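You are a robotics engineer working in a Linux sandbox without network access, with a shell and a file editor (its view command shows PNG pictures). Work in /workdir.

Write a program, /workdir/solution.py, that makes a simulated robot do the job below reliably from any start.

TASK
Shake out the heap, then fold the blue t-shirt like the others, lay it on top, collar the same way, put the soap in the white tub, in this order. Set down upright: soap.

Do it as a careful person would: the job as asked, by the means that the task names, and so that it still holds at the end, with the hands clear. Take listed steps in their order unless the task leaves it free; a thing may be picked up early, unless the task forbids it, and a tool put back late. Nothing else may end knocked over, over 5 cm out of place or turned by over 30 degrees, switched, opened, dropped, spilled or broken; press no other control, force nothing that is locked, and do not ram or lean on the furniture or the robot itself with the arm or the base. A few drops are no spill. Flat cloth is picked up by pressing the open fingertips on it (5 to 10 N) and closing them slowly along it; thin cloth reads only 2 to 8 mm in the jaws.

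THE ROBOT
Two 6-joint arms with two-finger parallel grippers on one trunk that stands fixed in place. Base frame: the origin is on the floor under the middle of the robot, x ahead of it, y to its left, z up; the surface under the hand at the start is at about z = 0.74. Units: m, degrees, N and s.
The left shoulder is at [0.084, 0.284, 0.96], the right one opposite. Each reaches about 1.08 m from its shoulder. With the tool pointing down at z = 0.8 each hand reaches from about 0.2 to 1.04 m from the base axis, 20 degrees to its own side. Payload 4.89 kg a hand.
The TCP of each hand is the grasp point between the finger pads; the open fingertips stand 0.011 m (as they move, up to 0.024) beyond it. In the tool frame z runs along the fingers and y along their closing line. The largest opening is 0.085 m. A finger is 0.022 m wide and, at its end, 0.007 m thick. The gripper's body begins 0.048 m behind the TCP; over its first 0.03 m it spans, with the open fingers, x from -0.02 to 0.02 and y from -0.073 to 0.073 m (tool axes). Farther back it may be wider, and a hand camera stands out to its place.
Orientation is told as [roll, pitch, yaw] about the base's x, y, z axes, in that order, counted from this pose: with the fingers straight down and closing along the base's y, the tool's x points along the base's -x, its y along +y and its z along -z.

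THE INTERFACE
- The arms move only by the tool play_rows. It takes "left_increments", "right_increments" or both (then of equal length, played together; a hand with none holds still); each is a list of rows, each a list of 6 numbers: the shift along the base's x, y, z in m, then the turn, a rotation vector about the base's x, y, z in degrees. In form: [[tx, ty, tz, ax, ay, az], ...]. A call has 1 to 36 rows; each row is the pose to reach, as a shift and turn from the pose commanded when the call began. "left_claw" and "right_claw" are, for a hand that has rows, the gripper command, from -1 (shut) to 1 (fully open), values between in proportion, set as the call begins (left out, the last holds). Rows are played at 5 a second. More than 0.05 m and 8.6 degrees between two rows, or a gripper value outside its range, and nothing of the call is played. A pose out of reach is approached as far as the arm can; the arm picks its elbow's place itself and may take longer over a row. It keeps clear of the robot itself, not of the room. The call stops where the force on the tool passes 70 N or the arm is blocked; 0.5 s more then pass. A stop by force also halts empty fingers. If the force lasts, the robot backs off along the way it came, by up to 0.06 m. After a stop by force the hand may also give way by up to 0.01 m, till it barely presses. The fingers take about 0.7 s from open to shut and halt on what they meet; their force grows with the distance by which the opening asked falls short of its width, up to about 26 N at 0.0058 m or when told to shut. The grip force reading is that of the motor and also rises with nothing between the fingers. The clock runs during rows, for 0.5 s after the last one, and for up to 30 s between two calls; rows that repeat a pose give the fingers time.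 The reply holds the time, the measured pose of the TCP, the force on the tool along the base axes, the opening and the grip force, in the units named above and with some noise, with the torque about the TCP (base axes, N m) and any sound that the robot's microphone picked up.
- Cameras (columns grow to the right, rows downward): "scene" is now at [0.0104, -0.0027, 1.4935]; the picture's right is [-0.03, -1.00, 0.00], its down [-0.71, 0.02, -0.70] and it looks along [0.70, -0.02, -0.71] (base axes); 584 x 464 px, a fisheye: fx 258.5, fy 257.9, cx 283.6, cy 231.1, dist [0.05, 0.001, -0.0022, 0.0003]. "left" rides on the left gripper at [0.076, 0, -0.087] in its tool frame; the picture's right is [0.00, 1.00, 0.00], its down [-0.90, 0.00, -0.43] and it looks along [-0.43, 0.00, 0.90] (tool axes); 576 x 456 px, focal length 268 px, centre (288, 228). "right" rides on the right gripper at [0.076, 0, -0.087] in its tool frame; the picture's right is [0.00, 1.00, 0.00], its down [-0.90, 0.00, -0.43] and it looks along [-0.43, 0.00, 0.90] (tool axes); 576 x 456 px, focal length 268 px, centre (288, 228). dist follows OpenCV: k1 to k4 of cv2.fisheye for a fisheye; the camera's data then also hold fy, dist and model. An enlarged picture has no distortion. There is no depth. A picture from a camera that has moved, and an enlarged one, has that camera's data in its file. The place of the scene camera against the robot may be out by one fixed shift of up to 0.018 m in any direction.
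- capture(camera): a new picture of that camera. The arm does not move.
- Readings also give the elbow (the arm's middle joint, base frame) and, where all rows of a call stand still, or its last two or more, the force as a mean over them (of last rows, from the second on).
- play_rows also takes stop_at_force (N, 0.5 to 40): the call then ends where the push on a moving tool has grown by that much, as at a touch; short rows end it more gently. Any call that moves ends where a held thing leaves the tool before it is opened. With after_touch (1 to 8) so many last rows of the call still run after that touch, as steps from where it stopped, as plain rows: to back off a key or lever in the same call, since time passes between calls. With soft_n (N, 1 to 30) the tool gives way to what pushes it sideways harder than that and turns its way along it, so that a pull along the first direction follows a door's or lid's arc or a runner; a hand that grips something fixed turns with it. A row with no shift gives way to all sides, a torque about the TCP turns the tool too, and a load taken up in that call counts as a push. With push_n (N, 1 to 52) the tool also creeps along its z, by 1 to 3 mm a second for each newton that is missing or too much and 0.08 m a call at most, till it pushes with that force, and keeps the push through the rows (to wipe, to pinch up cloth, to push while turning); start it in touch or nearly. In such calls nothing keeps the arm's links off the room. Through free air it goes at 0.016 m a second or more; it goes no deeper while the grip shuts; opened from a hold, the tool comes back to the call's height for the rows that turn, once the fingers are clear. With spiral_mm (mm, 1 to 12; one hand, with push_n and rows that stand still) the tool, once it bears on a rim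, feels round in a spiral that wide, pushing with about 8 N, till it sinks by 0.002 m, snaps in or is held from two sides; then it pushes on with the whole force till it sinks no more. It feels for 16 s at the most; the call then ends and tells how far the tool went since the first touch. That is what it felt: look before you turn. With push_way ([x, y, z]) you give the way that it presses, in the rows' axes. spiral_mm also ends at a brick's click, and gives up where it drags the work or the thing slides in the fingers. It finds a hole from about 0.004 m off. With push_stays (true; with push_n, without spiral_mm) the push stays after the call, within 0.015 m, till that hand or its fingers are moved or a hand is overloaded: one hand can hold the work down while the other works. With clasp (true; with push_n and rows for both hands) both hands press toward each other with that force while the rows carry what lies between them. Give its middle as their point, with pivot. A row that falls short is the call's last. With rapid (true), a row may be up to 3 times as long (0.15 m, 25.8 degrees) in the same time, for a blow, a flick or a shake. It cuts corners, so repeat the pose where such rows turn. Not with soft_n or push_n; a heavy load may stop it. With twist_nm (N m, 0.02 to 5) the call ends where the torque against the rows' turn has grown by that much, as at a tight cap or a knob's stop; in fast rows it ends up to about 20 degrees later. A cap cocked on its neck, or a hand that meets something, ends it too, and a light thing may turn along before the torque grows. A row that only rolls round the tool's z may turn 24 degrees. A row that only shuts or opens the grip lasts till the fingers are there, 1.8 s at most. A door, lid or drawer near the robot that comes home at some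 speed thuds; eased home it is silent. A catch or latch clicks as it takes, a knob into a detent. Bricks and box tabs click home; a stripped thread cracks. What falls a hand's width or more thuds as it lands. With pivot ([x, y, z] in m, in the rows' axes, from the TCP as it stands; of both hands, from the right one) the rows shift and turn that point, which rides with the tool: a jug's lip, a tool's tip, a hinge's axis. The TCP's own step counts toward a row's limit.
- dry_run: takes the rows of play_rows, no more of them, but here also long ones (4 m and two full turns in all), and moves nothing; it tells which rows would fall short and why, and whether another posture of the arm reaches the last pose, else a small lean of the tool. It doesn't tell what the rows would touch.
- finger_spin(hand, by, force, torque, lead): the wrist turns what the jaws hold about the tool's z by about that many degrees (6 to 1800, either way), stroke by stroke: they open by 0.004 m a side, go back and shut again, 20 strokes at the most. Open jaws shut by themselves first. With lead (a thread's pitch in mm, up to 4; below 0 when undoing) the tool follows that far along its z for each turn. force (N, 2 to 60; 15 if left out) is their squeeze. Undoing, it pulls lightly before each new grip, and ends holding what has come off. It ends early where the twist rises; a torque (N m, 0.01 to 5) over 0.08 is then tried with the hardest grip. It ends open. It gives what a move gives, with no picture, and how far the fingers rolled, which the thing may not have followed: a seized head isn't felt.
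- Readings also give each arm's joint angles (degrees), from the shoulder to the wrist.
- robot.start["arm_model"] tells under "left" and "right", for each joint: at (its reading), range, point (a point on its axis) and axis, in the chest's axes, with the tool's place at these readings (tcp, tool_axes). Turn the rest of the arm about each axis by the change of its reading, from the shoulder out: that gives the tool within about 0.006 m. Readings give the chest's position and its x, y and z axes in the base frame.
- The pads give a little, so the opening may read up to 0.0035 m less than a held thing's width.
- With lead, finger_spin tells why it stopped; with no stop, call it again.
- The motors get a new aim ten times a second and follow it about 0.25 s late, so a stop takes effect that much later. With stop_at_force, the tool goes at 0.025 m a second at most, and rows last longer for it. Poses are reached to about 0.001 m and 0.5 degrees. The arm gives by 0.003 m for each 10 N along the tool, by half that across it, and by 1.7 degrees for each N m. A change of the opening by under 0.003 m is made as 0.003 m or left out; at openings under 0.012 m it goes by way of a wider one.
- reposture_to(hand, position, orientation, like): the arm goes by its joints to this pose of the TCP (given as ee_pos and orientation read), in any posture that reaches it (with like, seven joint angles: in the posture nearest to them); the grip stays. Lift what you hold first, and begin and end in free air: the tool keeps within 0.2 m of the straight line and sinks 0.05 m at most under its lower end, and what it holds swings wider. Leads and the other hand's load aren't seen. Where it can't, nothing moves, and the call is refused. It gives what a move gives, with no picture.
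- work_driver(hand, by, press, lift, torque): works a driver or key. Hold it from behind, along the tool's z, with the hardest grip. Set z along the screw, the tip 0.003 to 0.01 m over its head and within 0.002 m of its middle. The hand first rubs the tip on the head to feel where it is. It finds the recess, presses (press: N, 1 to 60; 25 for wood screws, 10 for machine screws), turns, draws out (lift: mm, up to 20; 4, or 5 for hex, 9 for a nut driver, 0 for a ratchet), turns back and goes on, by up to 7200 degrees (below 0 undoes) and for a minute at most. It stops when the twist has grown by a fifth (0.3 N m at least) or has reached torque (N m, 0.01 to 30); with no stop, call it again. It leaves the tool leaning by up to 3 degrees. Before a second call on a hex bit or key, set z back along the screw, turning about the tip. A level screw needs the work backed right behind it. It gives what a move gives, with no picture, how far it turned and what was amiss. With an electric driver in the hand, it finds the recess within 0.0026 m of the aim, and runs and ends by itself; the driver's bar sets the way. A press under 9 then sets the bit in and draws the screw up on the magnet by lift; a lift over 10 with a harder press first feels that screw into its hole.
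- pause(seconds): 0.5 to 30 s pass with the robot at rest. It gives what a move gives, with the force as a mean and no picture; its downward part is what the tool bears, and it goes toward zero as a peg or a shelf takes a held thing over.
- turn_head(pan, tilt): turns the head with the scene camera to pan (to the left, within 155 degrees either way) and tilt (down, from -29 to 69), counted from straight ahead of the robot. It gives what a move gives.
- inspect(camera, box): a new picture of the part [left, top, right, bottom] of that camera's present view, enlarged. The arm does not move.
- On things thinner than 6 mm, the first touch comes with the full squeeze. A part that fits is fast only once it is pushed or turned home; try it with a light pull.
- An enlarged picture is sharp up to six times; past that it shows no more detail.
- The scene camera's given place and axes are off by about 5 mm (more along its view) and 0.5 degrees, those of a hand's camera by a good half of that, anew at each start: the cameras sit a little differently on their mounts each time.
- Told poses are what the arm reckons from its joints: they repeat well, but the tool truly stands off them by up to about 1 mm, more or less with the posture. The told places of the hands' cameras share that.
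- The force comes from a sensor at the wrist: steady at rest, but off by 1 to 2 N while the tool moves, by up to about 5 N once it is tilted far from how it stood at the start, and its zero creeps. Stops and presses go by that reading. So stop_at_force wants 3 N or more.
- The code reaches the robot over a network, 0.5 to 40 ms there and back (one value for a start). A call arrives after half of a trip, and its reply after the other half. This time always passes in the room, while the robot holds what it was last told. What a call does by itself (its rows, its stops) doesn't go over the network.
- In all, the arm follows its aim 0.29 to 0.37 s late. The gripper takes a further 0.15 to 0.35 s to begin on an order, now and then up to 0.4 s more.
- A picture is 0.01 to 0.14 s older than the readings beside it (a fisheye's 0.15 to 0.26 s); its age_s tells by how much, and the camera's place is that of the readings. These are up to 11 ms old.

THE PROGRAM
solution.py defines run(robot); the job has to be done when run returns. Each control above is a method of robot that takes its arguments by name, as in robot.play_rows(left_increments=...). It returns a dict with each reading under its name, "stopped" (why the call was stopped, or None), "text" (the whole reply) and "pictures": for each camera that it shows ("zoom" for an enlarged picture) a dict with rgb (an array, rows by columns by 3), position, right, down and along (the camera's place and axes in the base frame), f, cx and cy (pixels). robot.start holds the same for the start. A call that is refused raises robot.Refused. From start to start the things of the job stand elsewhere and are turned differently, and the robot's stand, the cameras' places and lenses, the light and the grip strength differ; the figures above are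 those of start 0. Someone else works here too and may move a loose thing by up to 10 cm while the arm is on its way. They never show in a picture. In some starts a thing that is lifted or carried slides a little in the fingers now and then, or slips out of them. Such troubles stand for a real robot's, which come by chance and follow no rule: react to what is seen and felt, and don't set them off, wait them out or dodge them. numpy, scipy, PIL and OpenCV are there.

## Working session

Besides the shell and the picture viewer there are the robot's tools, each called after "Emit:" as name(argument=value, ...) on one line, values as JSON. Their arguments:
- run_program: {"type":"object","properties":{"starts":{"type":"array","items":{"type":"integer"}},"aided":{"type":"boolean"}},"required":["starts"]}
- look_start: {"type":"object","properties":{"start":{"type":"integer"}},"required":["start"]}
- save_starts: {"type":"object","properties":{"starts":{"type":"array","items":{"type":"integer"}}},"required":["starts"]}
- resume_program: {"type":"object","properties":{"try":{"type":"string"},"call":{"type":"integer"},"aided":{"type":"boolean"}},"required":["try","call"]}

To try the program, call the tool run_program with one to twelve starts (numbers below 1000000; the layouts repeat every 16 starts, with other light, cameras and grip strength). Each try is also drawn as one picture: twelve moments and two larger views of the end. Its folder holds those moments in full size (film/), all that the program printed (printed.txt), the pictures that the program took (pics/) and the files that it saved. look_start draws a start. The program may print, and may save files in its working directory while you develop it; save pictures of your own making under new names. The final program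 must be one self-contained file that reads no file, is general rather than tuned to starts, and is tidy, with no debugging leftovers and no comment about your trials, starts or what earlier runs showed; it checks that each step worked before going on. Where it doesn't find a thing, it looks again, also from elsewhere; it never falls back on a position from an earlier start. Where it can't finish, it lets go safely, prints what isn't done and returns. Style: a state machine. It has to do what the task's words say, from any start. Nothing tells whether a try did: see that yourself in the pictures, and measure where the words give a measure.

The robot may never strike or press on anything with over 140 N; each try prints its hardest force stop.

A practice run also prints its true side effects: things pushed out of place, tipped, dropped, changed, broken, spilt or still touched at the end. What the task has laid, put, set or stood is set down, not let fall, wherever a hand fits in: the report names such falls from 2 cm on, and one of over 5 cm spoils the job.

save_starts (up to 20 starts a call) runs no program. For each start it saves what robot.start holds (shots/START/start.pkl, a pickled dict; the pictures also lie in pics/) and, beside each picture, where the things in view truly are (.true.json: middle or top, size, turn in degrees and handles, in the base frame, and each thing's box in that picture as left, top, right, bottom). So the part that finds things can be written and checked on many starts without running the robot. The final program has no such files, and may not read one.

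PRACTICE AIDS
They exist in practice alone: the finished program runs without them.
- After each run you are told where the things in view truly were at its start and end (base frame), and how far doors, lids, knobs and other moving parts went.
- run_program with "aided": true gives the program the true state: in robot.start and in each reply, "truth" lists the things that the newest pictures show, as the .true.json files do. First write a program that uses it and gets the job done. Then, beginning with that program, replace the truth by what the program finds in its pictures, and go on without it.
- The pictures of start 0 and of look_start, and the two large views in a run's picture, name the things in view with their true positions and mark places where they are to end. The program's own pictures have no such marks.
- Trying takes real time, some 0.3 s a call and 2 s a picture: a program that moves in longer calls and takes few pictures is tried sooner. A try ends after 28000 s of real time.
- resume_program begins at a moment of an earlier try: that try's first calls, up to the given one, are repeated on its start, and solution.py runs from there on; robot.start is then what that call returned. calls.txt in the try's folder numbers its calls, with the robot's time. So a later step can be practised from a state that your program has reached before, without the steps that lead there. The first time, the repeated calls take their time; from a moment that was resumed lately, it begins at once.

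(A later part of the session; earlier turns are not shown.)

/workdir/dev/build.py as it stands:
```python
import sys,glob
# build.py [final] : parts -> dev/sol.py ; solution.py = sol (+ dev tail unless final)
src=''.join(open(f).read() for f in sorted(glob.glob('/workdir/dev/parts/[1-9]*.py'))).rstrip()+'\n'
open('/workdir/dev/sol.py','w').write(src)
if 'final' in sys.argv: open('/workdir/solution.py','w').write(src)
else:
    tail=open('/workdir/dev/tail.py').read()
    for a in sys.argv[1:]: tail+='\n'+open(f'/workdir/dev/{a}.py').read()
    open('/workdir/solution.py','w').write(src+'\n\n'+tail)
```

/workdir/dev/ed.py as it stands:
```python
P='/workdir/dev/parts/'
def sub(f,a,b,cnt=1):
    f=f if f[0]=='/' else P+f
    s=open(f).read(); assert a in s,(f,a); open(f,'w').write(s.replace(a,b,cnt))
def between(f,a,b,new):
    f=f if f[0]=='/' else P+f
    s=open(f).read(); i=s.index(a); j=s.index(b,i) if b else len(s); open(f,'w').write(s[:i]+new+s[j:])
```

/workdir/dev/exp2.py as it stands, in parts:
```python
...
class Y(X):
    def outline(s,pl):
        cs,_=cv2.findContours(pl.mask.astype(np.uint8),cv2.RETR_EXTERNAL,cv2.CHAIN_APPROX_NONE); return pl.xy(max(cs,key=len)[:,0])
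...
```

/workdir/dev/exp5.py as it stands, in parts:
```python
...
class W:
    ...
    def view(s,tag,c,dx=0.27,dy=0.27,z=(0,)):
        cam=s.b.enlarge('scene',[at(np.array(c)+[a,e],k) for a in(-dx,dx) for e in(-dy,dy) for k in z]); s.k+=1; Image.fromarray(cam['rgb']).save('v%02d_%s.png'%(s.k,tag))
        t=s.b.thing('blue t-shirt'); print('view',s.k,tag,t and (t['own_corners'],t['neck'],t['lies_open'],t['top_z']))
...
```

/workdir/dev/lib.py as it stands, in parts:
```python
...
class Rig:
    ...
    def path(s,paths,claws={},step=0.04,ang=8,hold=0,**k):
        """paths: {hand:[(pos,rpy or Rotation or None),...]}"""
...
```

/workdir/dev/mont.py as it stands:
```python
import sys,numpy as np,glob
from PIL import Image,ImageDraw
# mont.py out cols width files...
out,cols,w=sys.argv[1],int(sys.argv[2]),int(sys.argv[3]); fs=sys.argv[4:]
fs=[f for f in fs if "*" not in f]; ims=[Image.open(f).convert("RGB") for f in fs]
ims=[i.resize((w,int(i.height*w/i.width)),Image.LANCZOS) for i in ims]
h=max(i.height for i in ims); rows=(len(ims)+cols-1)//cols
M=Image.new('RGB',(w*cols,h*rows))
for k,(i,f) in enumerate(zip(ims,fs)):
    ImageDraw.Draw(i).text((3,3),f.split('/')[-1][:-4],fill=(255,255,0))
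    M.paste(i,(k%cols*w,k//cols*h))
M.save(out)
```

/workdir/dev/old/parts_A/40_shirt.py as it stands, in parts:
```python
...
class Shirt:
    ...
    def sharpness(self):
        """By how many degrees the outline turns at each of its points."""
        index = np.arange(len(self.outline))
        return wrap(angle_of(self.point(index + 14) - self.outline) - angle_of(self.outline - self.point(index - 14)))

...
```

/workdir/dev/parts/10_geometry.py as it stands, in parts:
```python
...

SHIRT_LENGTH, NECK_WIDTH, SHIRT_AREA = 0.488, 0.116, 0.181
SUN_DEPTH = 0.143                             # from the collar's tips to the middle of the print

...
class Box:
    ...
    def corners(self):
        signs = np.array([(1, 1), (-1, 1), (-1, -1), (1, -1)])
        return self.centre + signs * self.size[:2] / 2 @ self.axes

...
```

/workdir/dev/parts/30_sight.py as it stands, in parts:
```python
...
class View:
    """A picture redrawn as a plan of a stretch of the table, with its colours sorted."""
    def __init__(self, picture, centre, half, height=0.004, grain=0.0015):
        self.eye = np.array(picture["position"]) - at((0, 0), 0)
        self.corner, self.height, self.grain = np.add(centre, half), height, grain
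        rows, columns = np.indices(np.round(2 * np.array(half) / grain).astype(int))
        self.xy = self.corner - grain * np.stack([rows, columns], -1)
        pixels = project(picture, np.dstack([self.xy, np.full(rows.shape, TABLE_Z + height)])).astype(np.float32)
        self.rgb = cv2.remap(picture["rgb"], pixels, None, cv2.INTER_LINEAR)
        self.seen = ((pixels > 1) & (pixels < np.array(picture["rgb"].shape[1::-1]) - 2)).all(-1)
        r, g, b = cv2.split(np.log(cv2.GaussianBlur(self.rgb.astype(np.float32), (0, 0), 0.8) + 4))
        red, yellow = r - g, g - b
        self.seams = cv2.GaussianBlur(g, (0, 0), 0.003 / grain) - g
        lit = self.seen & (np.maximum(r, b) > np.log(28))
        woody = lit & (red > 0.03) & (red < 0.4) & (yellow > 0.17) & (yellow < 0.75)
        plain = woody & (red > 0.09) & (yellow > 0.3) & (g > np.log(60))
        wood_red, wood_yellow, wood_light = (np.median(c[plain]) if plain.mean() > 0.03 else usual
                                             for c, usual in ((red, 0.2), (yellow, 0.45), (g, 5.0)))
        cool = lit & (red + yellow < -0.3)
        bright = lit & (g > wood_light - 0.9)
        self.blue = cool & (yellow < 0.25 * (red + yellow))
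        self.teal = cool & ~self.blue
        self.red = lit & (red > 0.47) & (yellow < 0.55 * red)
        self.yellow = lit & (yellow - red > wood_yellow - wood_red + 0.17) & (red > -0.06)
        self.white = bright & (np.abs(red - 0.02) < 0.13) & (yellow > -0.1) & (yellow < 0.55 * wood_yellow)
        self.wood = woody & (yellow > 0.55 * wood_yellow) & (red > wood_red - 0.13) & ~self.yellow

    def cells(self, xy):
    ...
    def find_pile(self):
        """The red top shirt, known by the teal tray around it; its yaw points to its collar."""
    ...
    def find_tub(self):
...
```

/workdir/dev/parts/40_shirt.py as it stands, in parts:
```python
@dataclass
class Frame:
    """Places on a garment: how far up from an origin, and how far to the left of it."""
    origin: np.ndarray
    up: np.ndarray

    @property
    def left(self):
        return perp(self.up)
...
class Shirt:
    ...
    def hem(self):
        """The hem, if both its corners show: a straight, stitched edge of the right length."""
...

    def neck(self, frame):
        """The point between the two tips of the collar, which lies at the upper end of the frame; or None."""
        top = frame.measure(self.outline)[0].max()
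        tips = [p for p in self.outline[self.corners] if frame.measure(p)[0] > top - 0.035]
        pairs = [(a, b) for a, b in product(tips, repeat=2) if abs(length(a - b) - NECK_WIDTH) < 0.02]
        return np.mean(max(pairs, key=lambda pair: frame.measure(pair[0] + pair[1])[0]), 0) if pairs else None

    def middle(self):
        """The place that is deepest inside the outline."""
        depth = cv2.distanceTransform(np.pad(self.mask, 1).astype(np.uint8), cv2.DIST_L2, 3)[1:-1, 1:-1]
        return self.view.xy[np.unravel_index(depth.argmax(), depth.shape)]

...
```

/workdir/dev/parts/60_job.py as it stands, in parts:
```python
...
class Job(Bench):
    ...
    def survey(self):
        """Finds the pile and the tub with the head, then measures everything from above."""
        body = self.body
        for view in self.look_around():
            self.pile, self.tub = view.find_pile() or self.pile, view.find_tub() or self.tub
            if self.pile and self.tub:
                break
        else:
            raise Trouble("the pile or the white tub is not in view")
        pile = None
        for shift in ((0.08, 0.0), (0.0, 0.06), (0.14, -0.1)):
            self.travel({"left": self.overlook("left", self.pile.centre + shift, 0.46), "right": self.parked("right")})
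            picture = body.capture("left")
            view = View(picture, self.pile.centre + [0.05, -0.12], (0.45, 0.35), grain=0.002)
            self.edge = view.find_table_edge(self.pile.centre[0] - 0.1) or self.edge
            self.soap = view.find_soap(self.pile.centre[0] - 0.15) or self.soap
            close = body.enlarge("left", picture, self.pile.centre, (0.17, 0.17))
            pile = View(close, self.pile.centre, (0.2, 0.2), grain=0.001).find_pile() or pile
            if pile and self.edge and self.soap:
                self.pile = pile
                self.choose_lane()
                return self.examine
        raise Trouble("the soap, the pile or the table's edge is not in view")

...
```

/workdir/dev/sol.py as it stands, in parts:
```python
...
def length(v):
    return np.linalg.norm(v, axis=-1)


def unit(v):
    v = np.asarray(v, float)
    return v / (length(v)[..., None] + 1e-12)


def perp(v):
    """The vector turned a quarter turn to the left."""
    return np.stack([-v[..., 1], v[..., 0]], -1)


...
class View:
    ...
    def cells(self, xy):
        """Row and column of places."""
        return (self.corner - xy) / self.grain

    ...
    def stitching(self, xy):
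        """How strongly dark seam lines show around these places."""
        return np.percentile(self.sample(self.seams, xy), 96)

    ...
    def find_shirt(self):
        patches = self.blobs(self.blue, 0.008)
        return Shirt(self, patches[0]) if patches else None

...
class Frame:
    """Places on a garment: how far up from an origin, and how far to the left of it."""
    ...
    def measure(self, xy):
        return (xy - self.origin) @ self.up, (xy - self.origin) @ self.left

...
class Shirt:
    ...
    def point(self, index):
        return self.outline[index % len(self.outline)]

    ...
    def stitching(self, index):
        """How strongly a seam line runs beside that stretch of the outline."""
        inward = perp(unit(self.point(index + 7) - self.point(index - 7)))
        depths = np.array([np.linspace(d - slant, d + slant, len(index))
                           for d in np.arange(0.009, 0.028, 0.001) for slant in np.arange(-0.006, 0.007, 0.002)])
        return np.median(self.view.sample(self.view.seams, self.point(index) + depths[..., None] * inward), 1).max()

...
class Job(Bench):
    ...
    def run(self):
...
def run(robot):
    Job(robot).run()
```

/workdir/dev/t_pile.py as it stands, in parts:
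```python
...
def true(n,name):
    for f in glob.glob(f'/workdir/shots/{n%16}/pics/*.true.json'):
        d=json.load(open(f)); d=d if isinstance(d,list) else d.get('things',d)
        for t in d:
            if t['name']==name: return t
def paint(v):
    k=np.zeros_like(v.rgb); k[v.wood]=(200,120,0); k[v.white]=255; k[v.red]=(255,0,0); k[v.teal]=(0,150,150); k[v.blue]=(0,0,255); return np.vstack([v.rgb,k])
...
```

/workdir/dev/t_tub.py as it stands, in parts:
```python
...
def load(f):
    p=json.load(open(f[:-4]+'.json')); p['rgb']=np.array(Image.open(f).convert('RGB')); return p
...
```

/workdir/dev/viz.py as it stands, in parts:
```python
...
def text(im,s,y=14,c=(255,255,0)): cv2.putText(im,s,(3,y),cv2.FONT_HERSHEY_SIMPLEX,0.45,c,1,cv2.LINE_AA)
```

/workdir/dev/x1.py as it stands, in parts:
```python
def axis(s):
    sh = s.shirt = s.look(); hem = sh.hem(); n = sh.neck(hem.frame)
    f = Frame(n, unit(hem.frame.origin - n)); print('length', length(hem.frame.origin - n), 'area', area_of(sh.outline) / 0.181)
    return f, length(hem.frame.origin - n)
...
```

```bash
cd /workdir; cat > dev/t_exp.py <<'E'
import glob,numpy as np,subprocess,sys
from PIL import Image
fs=sorted(glob.glob('/workdir/shots/*/pics/000_*.png'))+sorted(glob.glob('/workdir/runs/03[01]_start*/pics/000_*.png'))
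out=[]
for cam in ('scene','left','right'):
    R=[]
    for f in fs:
        if not f.endswith(cam+'.png'): continue
        a=np.array(Image.open(f).convert('RGB')).astype(float)
        w=a[(a[...,0]>a[...,2]*1.2)&(a[...,1]>a[...,2]*1.15)&(a[...,1]>50)]
        R.append((np.percentile(w[:,1],75),(a[...,0]>=253).mean(),np.median(np.log(w[:,0]/w[:,1])),np.median(np.log(w[:,1]/(w[:,2]+1))),f))
    R.sort(); print(cam,len(R),'green75',np.percentile([r[0] for r in R],[0,10,50,90,100]),'clip',np.percentile([r[1] for r in R],[50,80,90,95,100]).round(3),'red',np.percentile([r[2] for r in R],[0,50,100]).round(2),'yel',np.percentile([r[3] for r in R],[0,50,100]).round(2))
    print([r[4].split('/')[3] for r in R[:2]+R[-4:]])
    out+=[r[4] for r in R[:2]+R[-4:]]
subprocess.run(['python3','/workdir/dev/mont.py','/workdir/dev/v/a.png','6','320']+out)
E
python3 dev/t_exp.py
```

```text
scene 100 green75 [ 81.  100.  126.5 162.  229. ] clip [0.011 0.038 0.052 0.074 0.116] red [-0.2  -0.13  0.12] yel [0.37 0.44 0.51]
['117', '25', '23', '1', '27', '106']
left 100 green75 [135.  152.7 167.5 198.1 252. ] clip [0.001 0.027 0.057 0.103 0.186] red [0.08 0.2  0.31] yel [0.3  0.42 0.51]
['108', '031_start52', '106', '137', '130', '127']
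right 100 green75 [126.  141.7 158.5 187.1 211. ] clip [0.    0.009 0.03  0.046 0.144] red [0.11 0.19 0.27] yel [0.32 0.43 0.49]
['29', '136', '031_start51', '134', '17', '130']
```

View /workdir/dev/v/a.png

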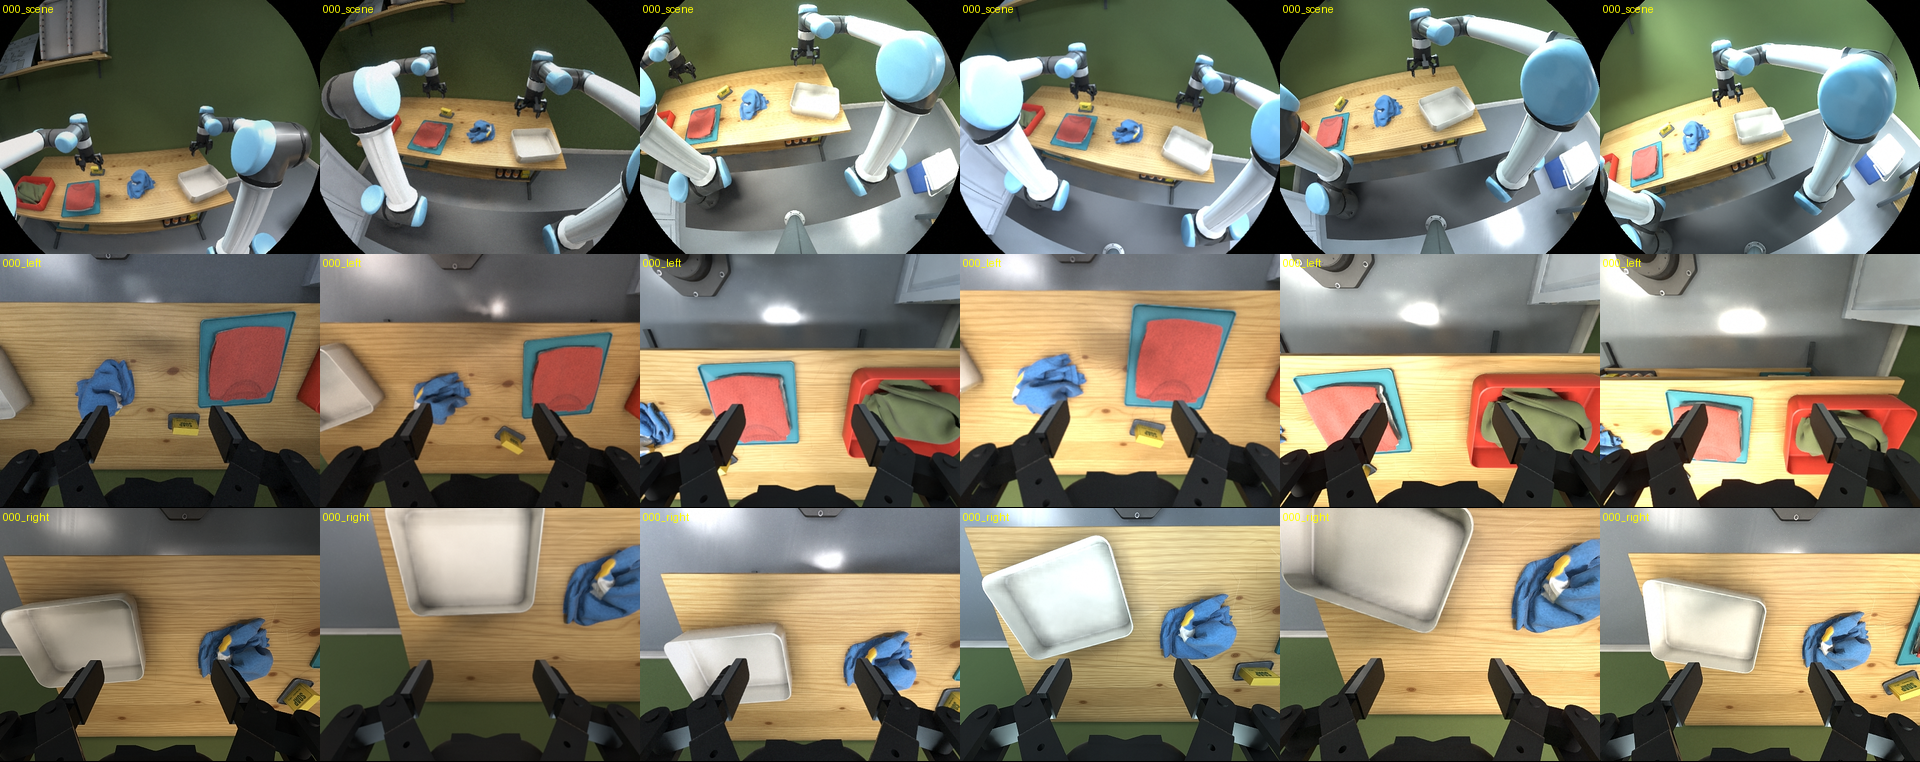

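```bash
cd /workdir; cat dev/ed.py; cat > dev/t_head.py <<'E'
import sys; sys.path.insert(0,'/workdir/dev')
from t_pile import *
def one(f):
    n=int(re.search(r'(?:shots/|start)(\d+)',f).group(1)); p=load(f)
    v=m.View(p,(0.75,0.05),(0.45,0.8),grain=0.003); r=[]
    for name,b in (('folded red t-shirt',v.find_pile()),('white tub',v.find_tub())):
        t=true(n,name); r.append('-' if b is None else '?' if t is None else 'ok' if np.abs(b.centre-t['centre'][:2]).max()<0.035 else 'BAD')
    return f,r,paint(v)
if __name__=='__main__':
    fs=sorted(glob.glob('/workdir/shots/*/pics/000_scene.png'))+sorted(glob.glob('/workdir/runs/03[01]_start*/pics/00[3-9]_scene.png'))
    with Pool(2) as P: R=P.map(one,fs)
    from collections import Counter
    for k in (0,1): print(Counter(r[1][k] for r in R if 'shots' in r[0]),Counter(r[1][k] for r in R if 'runs' in r[0]))
    bad=[r for r in R if r[1][0] in('-','BAD') or r[1][1] in ('BAD',)]+[r for r in R if r[1][1]=='-']
    print([(r[0].split('/')[3],r[1]) for r in bad])
    ims=[np.array(Image.fromarray(r[2]).resize((316,356))) for r in bad[:24]]; ims+=[ims[0]*0]*(-len(ims)%6)
    Image.fromarray(np.vstack([np.hstack(ims[k:k+6]) for k in range(0,len(ims),6)])).save('/workdir/dev/v/m.png')
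E
python3 dev/t_head.py | cut -c1-300
python3 - <<'E'
import sys; sys.path.insert(0,'/workdir/dev')
from ed import *
sub('30_sight.py','''        self.red = lit & (red > 0.47) & (yellow < 0.55 * red)
''','''        self.red = lit & (red > np.where(glaring, 0.25, 0.47)) & (yellow < 0.55 * red)
''')
sub('30_sight.py','''        woody = lit & (red > 0.03) & (red < 0.4) & (yellow > 0.17) & (yellow < 0.75)
        plain = woody & (red > 0.09) & (yellow > 0.3) & (g > np.log(60))
''','''        glaring = r > np.log(245)
        woody = lit & (red < 0.4) & (yellow < 0.75)
        plain = woody & (red > 0.09) & (yellow > 0.3) & (g > np.log(60))
''')
sub('30_sight.py','''        self.white = bright & (np.abs(red - 0.02) < 0.13) & (yellow > -0.1) & (yellow < 0.55 * wood_yellow)
        self.wood = woody & (yellow > 0.55 * wood_yellow) & (red > wood_red - 0.13) & ~self.yellow
''','''        self.white = bright & (np.abs(red - 0.02) < 0.13) & (yellow > -0.1) & ~tinted
        self.wood = woody & tinted & (glaring | (red > max(0.03, wood_red - 0.13))) & ~self.yellow & ~self.red
''')
sub('30_sight.py','''        bright = lit & (g > wood_light - 0.9)
''','''        bright = lit & (g > wood_light - 0.9)
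        tinted = yellow > np.where(glaring, 0.3, 0.55) * wood_yellow
''')
E
python3 dev/build.py; python3 dev/t_head.py
```

```text
P='/workdir/dev/parts/'
def sub(f,a,b,cnt=1):
    f=f if f[0]=='/' else P+f
    s=open(f).read(); assert a in s,(f,a); open(f,'w').write(s.replace(a,b,cnt))
def between(f,a,b,new):
    f=f if f[0]=='/' else P+f
    s=open(f).read(); i=s.index(a); j=s.index(b,i) if b else len(s); open(f,'w').write(s[:i]+new+s[j:])
Counter({'ok': 67, '?': 5, '-': 3, 'BAD': 1}) Counter({'ok': 22, '-': 4, '?': 2})
Counter({'ok': 75, '-': 1}) Counter({'ok': 27, '-': 1})
[('106', ['-', 'ok']), ('120', ['BAD', 'ok']), ('127', ['-', 'ok']), ('130', ['-', 'ok']), ('031_start51', ['-', 'ok']), ('031_start51', ['-', 'ok']), ('031_start51', ['-', 'ok']), ('031_start51', ['-', 'ok']), ('102', ['ok', '-']), ('031_start59', ['ok', '-'])]
Counter({'ok': 69, '?': 5, 'BAD': 1, '-': 1}) Counter({'ok': 26, '?': 2})
Counter({'ok': 76}) Counter({'ok': 27, '-': 1})
[('120', ['BAD', 'ok']), ('127', ['-', 'ok']), ('031_start59', ['ok', '-'])]
```

View /workdir/dev/v/m.png

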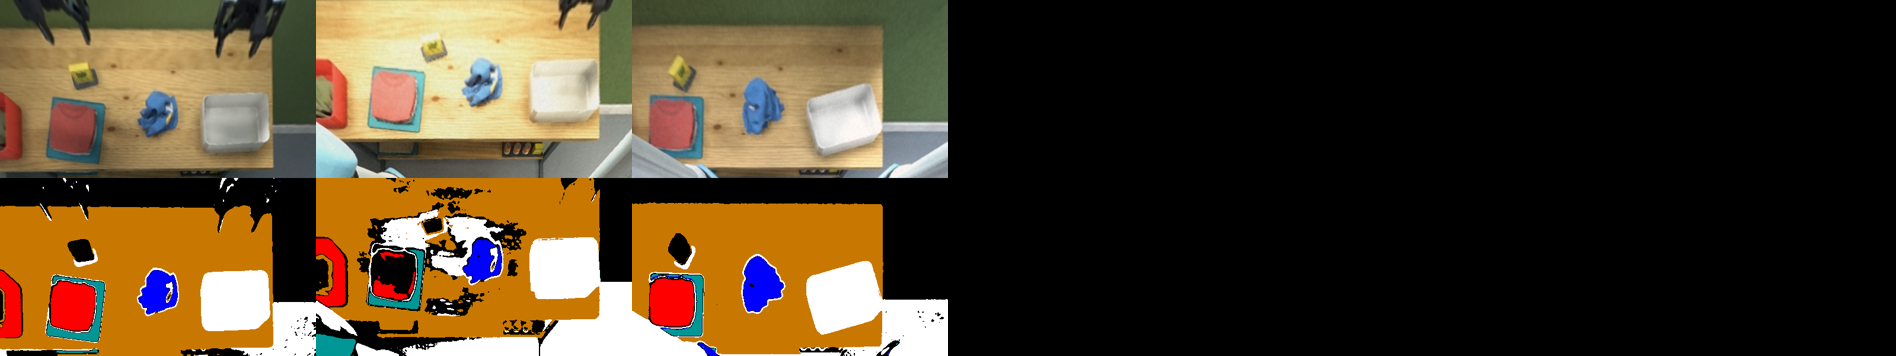

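```bash
cd /workdir; python3 - <<'E'
import sys; sys.path.insert(0,'/workdir/dev')
from ed import *
sub('30_sight.py','(red > np.where(glaring, 0.25, 0.47))','(red > np.where(glaring, 0.25, 0.4))')
sub('30_sight.py','glaring = r > np.log(245)','glaring = r > np.log(235)')
sub('60_job.py','''pile = View(close, self.pile.centre, (0.2, 0.2), grain=0.001).find_pile() or pile''','''pile = pile or View(close, self.pile.centre, (0.2, 0.2), grain=0.001).find_pile()''')
E
python3 dev/build.py; python3 dev/t_head.py; python3 dev/t_pile.py | cut -c1-100 | head -8; python3 dev/t_tub.py | head; cat dev/t_soap.py | head -30;  python3 dev/t_soap.py | tail
```

```text
Counter({'ok': 69, '?': 5, 'BAD': 2}) Counter({'ok': 26, '?': 2})
Counter({'ok': 75, '-': 1}) Counter({'ok': 28})
[('102', ['BAD', 'ok']), ('120', ['BAD', 'ok']), ('23', ['ok', '-'])]
32 (array([-0.002, -0.002]), array([0.234, 0.211, 0.015]), np.float64(-1.1)) [0.215, 0.244, 0.021]
33 (array([-0.001, -0.003]), array([0.234, 0.211, 0.015]), np.float64(-1.4)) [0.215, 0.244, 0.021]
34 (array([-0.002, -0.002]), array([0.234, 0.21 , 0.015]), np.float64(-0.9)) [0.215, 0.244, 0.021]
35 (array([-0.008,  0.002]), array([0.233, 0.21 , 0.015]), np.float64(-0.6)) [0.215, 0.244, 0.021]
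36 no truth
37 (array([ 0.003, -0.   ]), array([0.233, 0.21 , 0.015]), np.float64(-1.0)) [0.215, 0.244, 0.021]
38 (array([-0.002, -0.003]), array([0.232, 0.209, 0.015]), np.float64(-1.1)) [0.215, 0.244, 0.021]
39 (array([-0.002, -0.   ]), array([0.234, 0.211, 0.015]), np.float64(-0.5)) [0.215, 0.244, 0.021]
right 106 ok 105 err [0.002  0.0028]
   030_start32/pics/008_right.png None
scene 35 ok 28 err [0.0086 0.0097]
   020_start12/pics/003_scene.png (array([ 0.021, -0.001]), 0)
   020_start9/pics/003_scene.png (array([-0.021, -0.003]), -1)
   025_start7/pics/150_scene.png None
   026_start7/pics/139_scene.png None
   030_start44/pics/003_scene.png (array([0.02 , 0.012]), -2)
   031_start48/pics/003_scene.png (array([ 0.021, -0.006]), 0)
   031_start52/pics/003_scene.png (array([0.005, 0.02 ]), -1)
import sys; sys.path.insert(0,'/workdir/dev')
from t_tub import *
ims=[]
for f in sorted(glob.glob('/workdir/runs/030_start*/pics/*right.png')):
    n=int(re.search(r'start(\d+)',f).group(1)); t=TR[n%16]['white tub']; c=np.array(t['centre'][:2]); p=load(f)
    if n not in(32,33,38,39,41,43,35) or not(1.1<p['position'][2]<1.16 and np.linalg.norm(p['position'][:2]-c)<0.2): continue
    v=m.View(p,c,(0.17,0.17),grain=0.001)
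    k=np.zeros_like(v.rgb); k[v.wood]=(200,120,0); k[v.white]=255; k[v.yellow]=(255,255,0)
    print(f[14:],[(b.centre.round(3),round(b.yaw),round(e,4)) for b,e in (v.fit_box(o,m.SOAP) for o in v.soap_outlines(0.3))])
    ims.append(np.vstack([v.rgb,k]))
Image.fromarray(np.hstack(ims)).resize((1900,int(1900*2/len(ims)))).save('/workdir/dev/v/m.png')
030_start38/pics/030_right.png [(array([ 0.573, -0.249]), 86, np.float64(0.0034))]
030_start38/pics/032_right.png [(array([ 0.57 , -0.252]), 89, np.float64(0.0017))]
030_start39/pics/030_right.png [(array([ 0.578, -0.224]), -51, np.float64(0.0023))]
030_start41/pics/000_right.png []
030_start41/pics/030_right.png [(array([ 0.595, -0.302]), 67, np.float64(0.0038))]
030_start41/pics/032_right.png [(array([ 0.594, -0.303]), 73, np.float64(0.0022))]
030_start43/pics/000_right.png []
030_start43/pics/036_right.png [(array([ 0.534, -0.216]), -28, np.float64(0.0025))]
030_start43/pics/038_right.png [(array([ 0.534, -0.217]), -32, np.float64(0.0038))]
030_start43/pics/050_right.png [(array([ 0.534, -0.216]), -29, np.float64(0.0022))]
```

```bash
cd /workdir; cat > dev/ds.py <<'E'
import sys,glob,pickle,re; sys.path.insert(0,'/workdir/dev')
import numpy as np, cv2
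from PIL import Image, ImageDraw
import sol as m
def files(runs): return [f for r in runs for f in sorted(glob.glob(f'/workdir/runs/{r}_start*/v*.pkl')) if not re.search('pile|fold_half',f)]
def shirt(f):
    d=pickle.load(open(f,'rb'))
    if not isinstance(d,dict) or 'cam' not in d or d['cam'] is None: return None,None
    return m.View(d['cam'],(d['E']+0.28,d['yc']),(0.34,0.33)).find_shirt(),d
def tag(f): return f.split('start')[1][:-4].replace('/v',':')
def sheet(items,out,cols=10,w=190):
    ims=[]
    for im,t in items:
        i=Image.fromarray(im).resize((w,int(w*im.shape[0]/im.shape[1])),Image.LANCZOS); ImageDraw.Draw(i).text((2,2),t,fill=(255,255,255)); ims.append(np.array(i))
    ims+=[ims[0]*0]*(-len(ims)%cols)
    Image.fromarray(np.vstack([np.hstack(ims[k:k+cols]) for k in range(0,len(ims),cols)])).save(out)
def px(v,p): return tuple(int(x) for x in v.cells(np.array(p))[::-1])
E
cat > /tmp/a.py <<'E'
from ds import *
import matplotlib; matplotlib.use('Agg'); import matplotlib.pyplot as plt
plt.figure(figsize=(14,7))
for t in '48/v10 53/v07 57/v07 60/v06 50/v04 50/v08 50/v16 49/v05 49/v07 49/v17 54/v09 52/v04 52/v06 49/v18 49/v10 59/v17 63/v18 63/v21'.split():
    s,d=shirt(glob.glob('/workdir/runs/031_start'+t+'*.pkl')[0])
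    best=None
    for a in s.corners:
        for b in s.corners:
            n=(b-a)%len(s.outline); A,B=s.outline[a],s.outline[b]
            if abs(m.length(A-B)-0.116)<0.025 and n<80:
                fr=m.Frame((A+B)/2,m.perp(m.unit(B-A))); u,l=fr.measure(s.point(a+np.arange(-50,n+50)))
                if u[50:-50].mean()>0.004: plt.plot(l,-u,lw=0.8,label=t); print(t,round(m.length(A-B),3),n,u[50:-50].max().round(3),s.sharpness[[a,b]].round())
plt.axis('equal'); plt.grid(); plt.legend(); plt.savefig('/workdir/dev/v/m.png')
E
cd dev; python3 -c "import matplotlib" && PYTHONPATH=. python3 /tmp/a.py; ls ../runs/020_start0 | head
```

```text
Traceback (most recent call last):
  File "<string>", line 1, in <module>
    import matplotlib
ModuleNotFoundError: No module named 'matplotlib'
ls: cannot access '../runs/020_start0': No such file or directory
```

```bash
cd /workdir/dev; cat > /tmp/a.py <<'E'
from ds import *
im=np.full((700,1500,3),255,np.uint8)
for k in range(-15,16): cv2.line(im,(750+50*k,0),(750+50*k,700),(220,220,220)); cv2.line(im,(0,100+50*k),(1500,100+50*k),(220,220,220))
rng=np.random.default_rng(0)
for t in '48/v10 53/v07 57/v07 60/v06 50/v04 50/v08 50/v16 49/v05 49/v07 49/v17 54/v09 52/v04 52/v06 49/v18 49/v10 59/v17 63/v18 63/v21'.split():
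    s,d=shirt(glob.glob('/workdir/runs/031_start'+t+'*.pkl')[0])
    for a in s.corners:
        for b in s.corners:
            n=(b-a)%len(s.outline); A,B=s.outline[a],s.outline[b]
            if abs(m.length(A-B)-0.116)<0.025 and n<80:
                fr=m.Frame((A+B)/2,m.perp(m.unit(B-A))); u,l=fr.measure(s.point(a+np.arange(-50,n+50)))
                if u[50:-50].mean()>0.004:
                    cv2.polylines(im,[np.c_[750+5000*l,100+5000*u].astype(np.int32)],False,[int(c) for c in rng.integers(0,200,3)],1,cv2.LINE_AA); print(t,round(m.length(A-B),3),n,u[50:-50].max().round(3),s.sharpness[[a,b]].round(),round(s.stitching(a+np.arange(5,n-5)),3))
Image.fromarray(im).save('/workdir/dev/v/m.png')
E
PYTHONPATH=. python3 /tmp/a.py; ls -d ../runs/020*
```

```text
../runs/020_start1
../runs/020_start11
../runs/020_start12
../runs/020_start13
../runs/020_start2
../runs/020_start4
../runs/020_start7
../runs/020_start9Traceback (most recent call last):
  File "/tmp/a.py", line 1, in <module>
    from ds import *
  File "/workdir/dev/ds.py", line 2, in <module>
    import numpy as np, cv2
ModuleNotFoundError: No module named 'cv2'
```

View /workdir/dev/v/m.png

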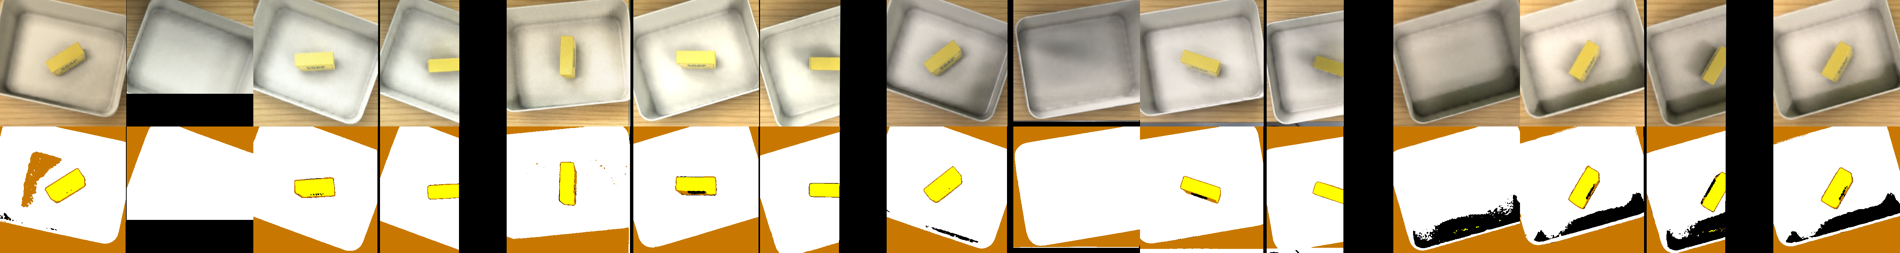

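```bash
cd /workdir/dev; cp /tmp/a.py t_a.py; python3 t_a.py
```

```text
48/v10 0.111 60 0.017 [72. 53.] 0.025
53/v07 0.104 55 0.014 [57. 54.] 0.028
57/v07 0.106 57 0.016 [52. 66.] 0.019
60/v06 0.104 55 0.013 [58. 61.] 0.029
50/v04 0.114 59 0.012 [52. 58.] 0.017
50/v08 0.12 62 0.012 [56. 53.] 0.024
50/v16 0.109 57 0.011 [51. 52.] 0.022
49/v05 0.117 62 0.016 [47. 64.] 0.019
49/v07 0.125 64 0.007 [44. 65.] 0.039
49/v17 0.115 60 0.012 [55. 54.] 0.027
54/v09 0.092 49 0.013 [67. 81.] 0.007
54/v09 0.115 60 0.013 [52. 52.] 0.026
52/v04 0.103 54 0.012 [49. 52.] 0.022
52/v06 0.113 59 0.014 [48. 45.] 0.015
49/v18 0.107 56 0.014 [66. 47.] 0.028
49/v10 0.109 62 0.024 [84. 76.] 0.019
59/v17 0.097 50 0.01 [46. 43.] 0.014
63/v18 0.11 57 0.011 [61. 45.] 0.005
63/v18 0.104 57 0.018 [45. 69.] 0.016
63/v21 0.114 59 0.012 [51. 47.] 0.026
```

View /workdir/dev/v/m.png

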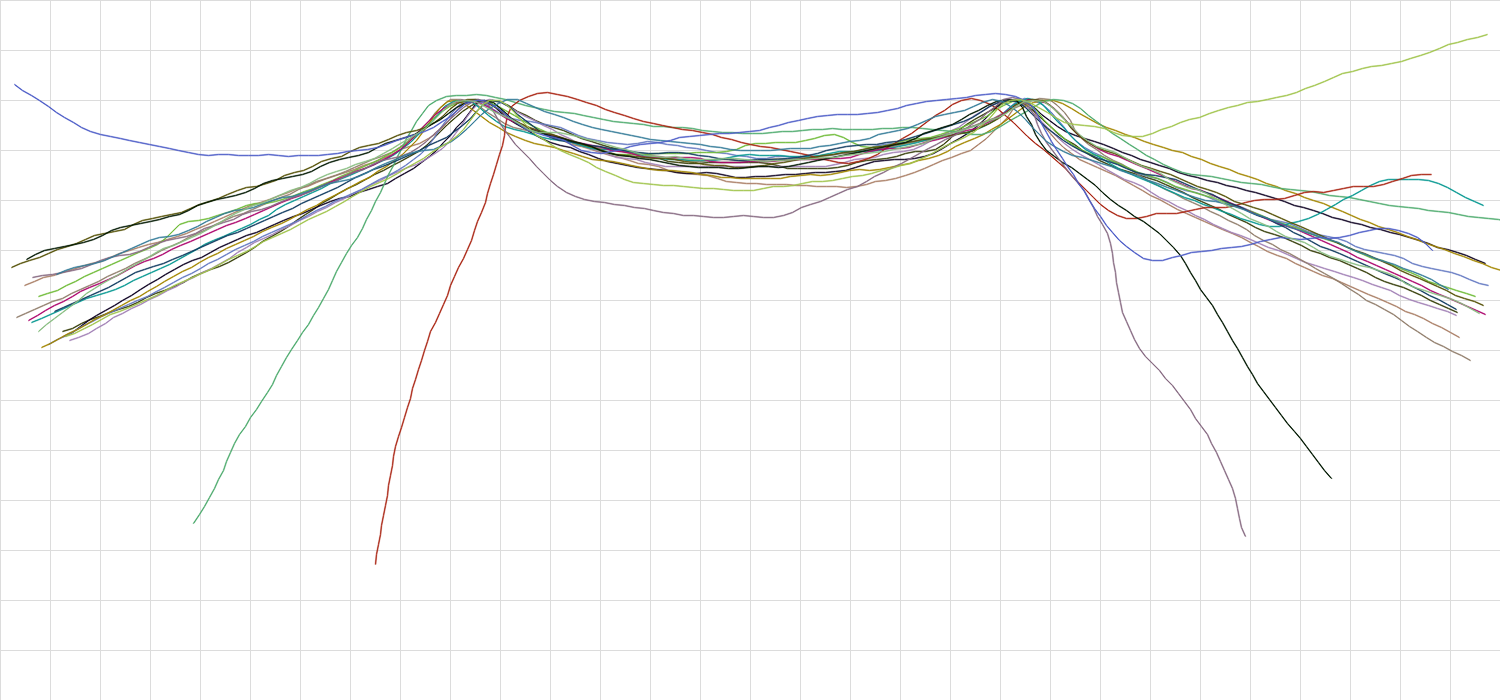

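```bash
cd /workdir; python3 - <<'E'
import sys; sys.path.insert(0,'/workdir/dev')
from ed import *
sub('40_shirt.py','''@dataclass
class Packet:''','''@dataclass
class Collar:
    tips: tuple             # indices into the outline, anticlockwise
    frame: Frame            # from between the tips toward the hem


@dataclass
class Packet:''')
between('40_shirt.py','    def neck(self, frame):','    def middle(self):','''    def collar(self, shoulder=0.08):
        """The collar: a shallow notch between two tips, with that much of sloping shoulder on both sides; or None."""
        found, beyond = [], round(shoulder / self.STEP)
        for first, last in product(self.corners, repeat=2):
            last += len(self.outline) * (last < first)
            a, b = self.point(first), self.point(last)
            if abs(length(b - a) - NECK_WIDTH) > 0.02 or (last - first) * self.STEP > 1.3 * NECK_WIDTH:
                continue
            frame = Frame((a + b) / 2, perp(unit(b - a)))
            depth, aside = frame.measure(self.point(np.arange(first - beyond, last + beyond + 1)))
            misfit = np.abs(depth - np.interp(np.abs(aside), *COLLAR_LINE)).mean()
            if depth[len(depth) // 2] > 0.005:
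                found.append((misfit, Collar((first, last), frame)))
        misfit, collar = min(found, key=lambda f: f[0], default=(np.inf, None))
        self.misfit = misfit
        return collar if misfit < 0.006 else None

''')
sub('10_geometry.py','SHIRT_LENGTH, NECK_WIDTH, SHIRT_AREA = 0.488, 0.116, 0.181\n','''SHIRT_LENGTH, HEM_WIDTH, NECK_WIDTH, SHIRT_AREA = 0.488, 0.315, 0.11, 0.181
COLLAR_LINE = ((0, 0.02, 0.04, 0.055, 0.07, 0.15),          # offset from the neck's middle
               (0.013, 0.012, 0.007, 0, 0.012, 0.043))      # how far the outline lies below the collar's tips
''')
E
python3 dev/build.py; cat > dev/t_col.py <<'E'
from ds import *
from multiprocessing import Pool
def one(f):
    s,d=shirt(f)
    if s is None: return None
    c=s.collar(); mf=s.misfit; im=s.view.rgb.copy(); h=s.hem()
    if c:
        for k in (*c.tips,c.tips[0]-40,c.tips[1]+40): cv2.circle(im,px(s.view,s.point(k)),6,(255,0,0),-1)
    if h: cv2.line(im,px(s.view,h.corners[0]),px(s.view,h.corners[1]),(0,255,0) if h.is_open else (255,255,0),3)
    return im,'%s %.1f'%(tag(f),mf*1000),mf
if __name__=='__main__':
    with Pool(2) as P: R=[r for r in P.map(one,[f for f in files(['031','020']) if 'fold_side' not in f and 'heap' not in f]) if r]
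    R.sort(key=lambda r:r[2]); print(len(R),[sum(r[2]<t for r in R) for t in (.002,.003,.004,.005,.006,.008,.01,1)])
    k=sum(r[2]<0.0028 for r in R)
    sheet([r[:2] for r in R[k:k+90]],'/workdir/dev/v/a.png'); sheet([r[:2] for r in R[k+90:k+190]],'/workdir/dev/v/b.png')
E
cd dev; python3 t_col.py
```

```text
263 [np.int64(61), np.int64(88), np.int64(95), np.int64(105), np.int64(111), np.int64(121), np.int64(126), np.int64(145)]
```

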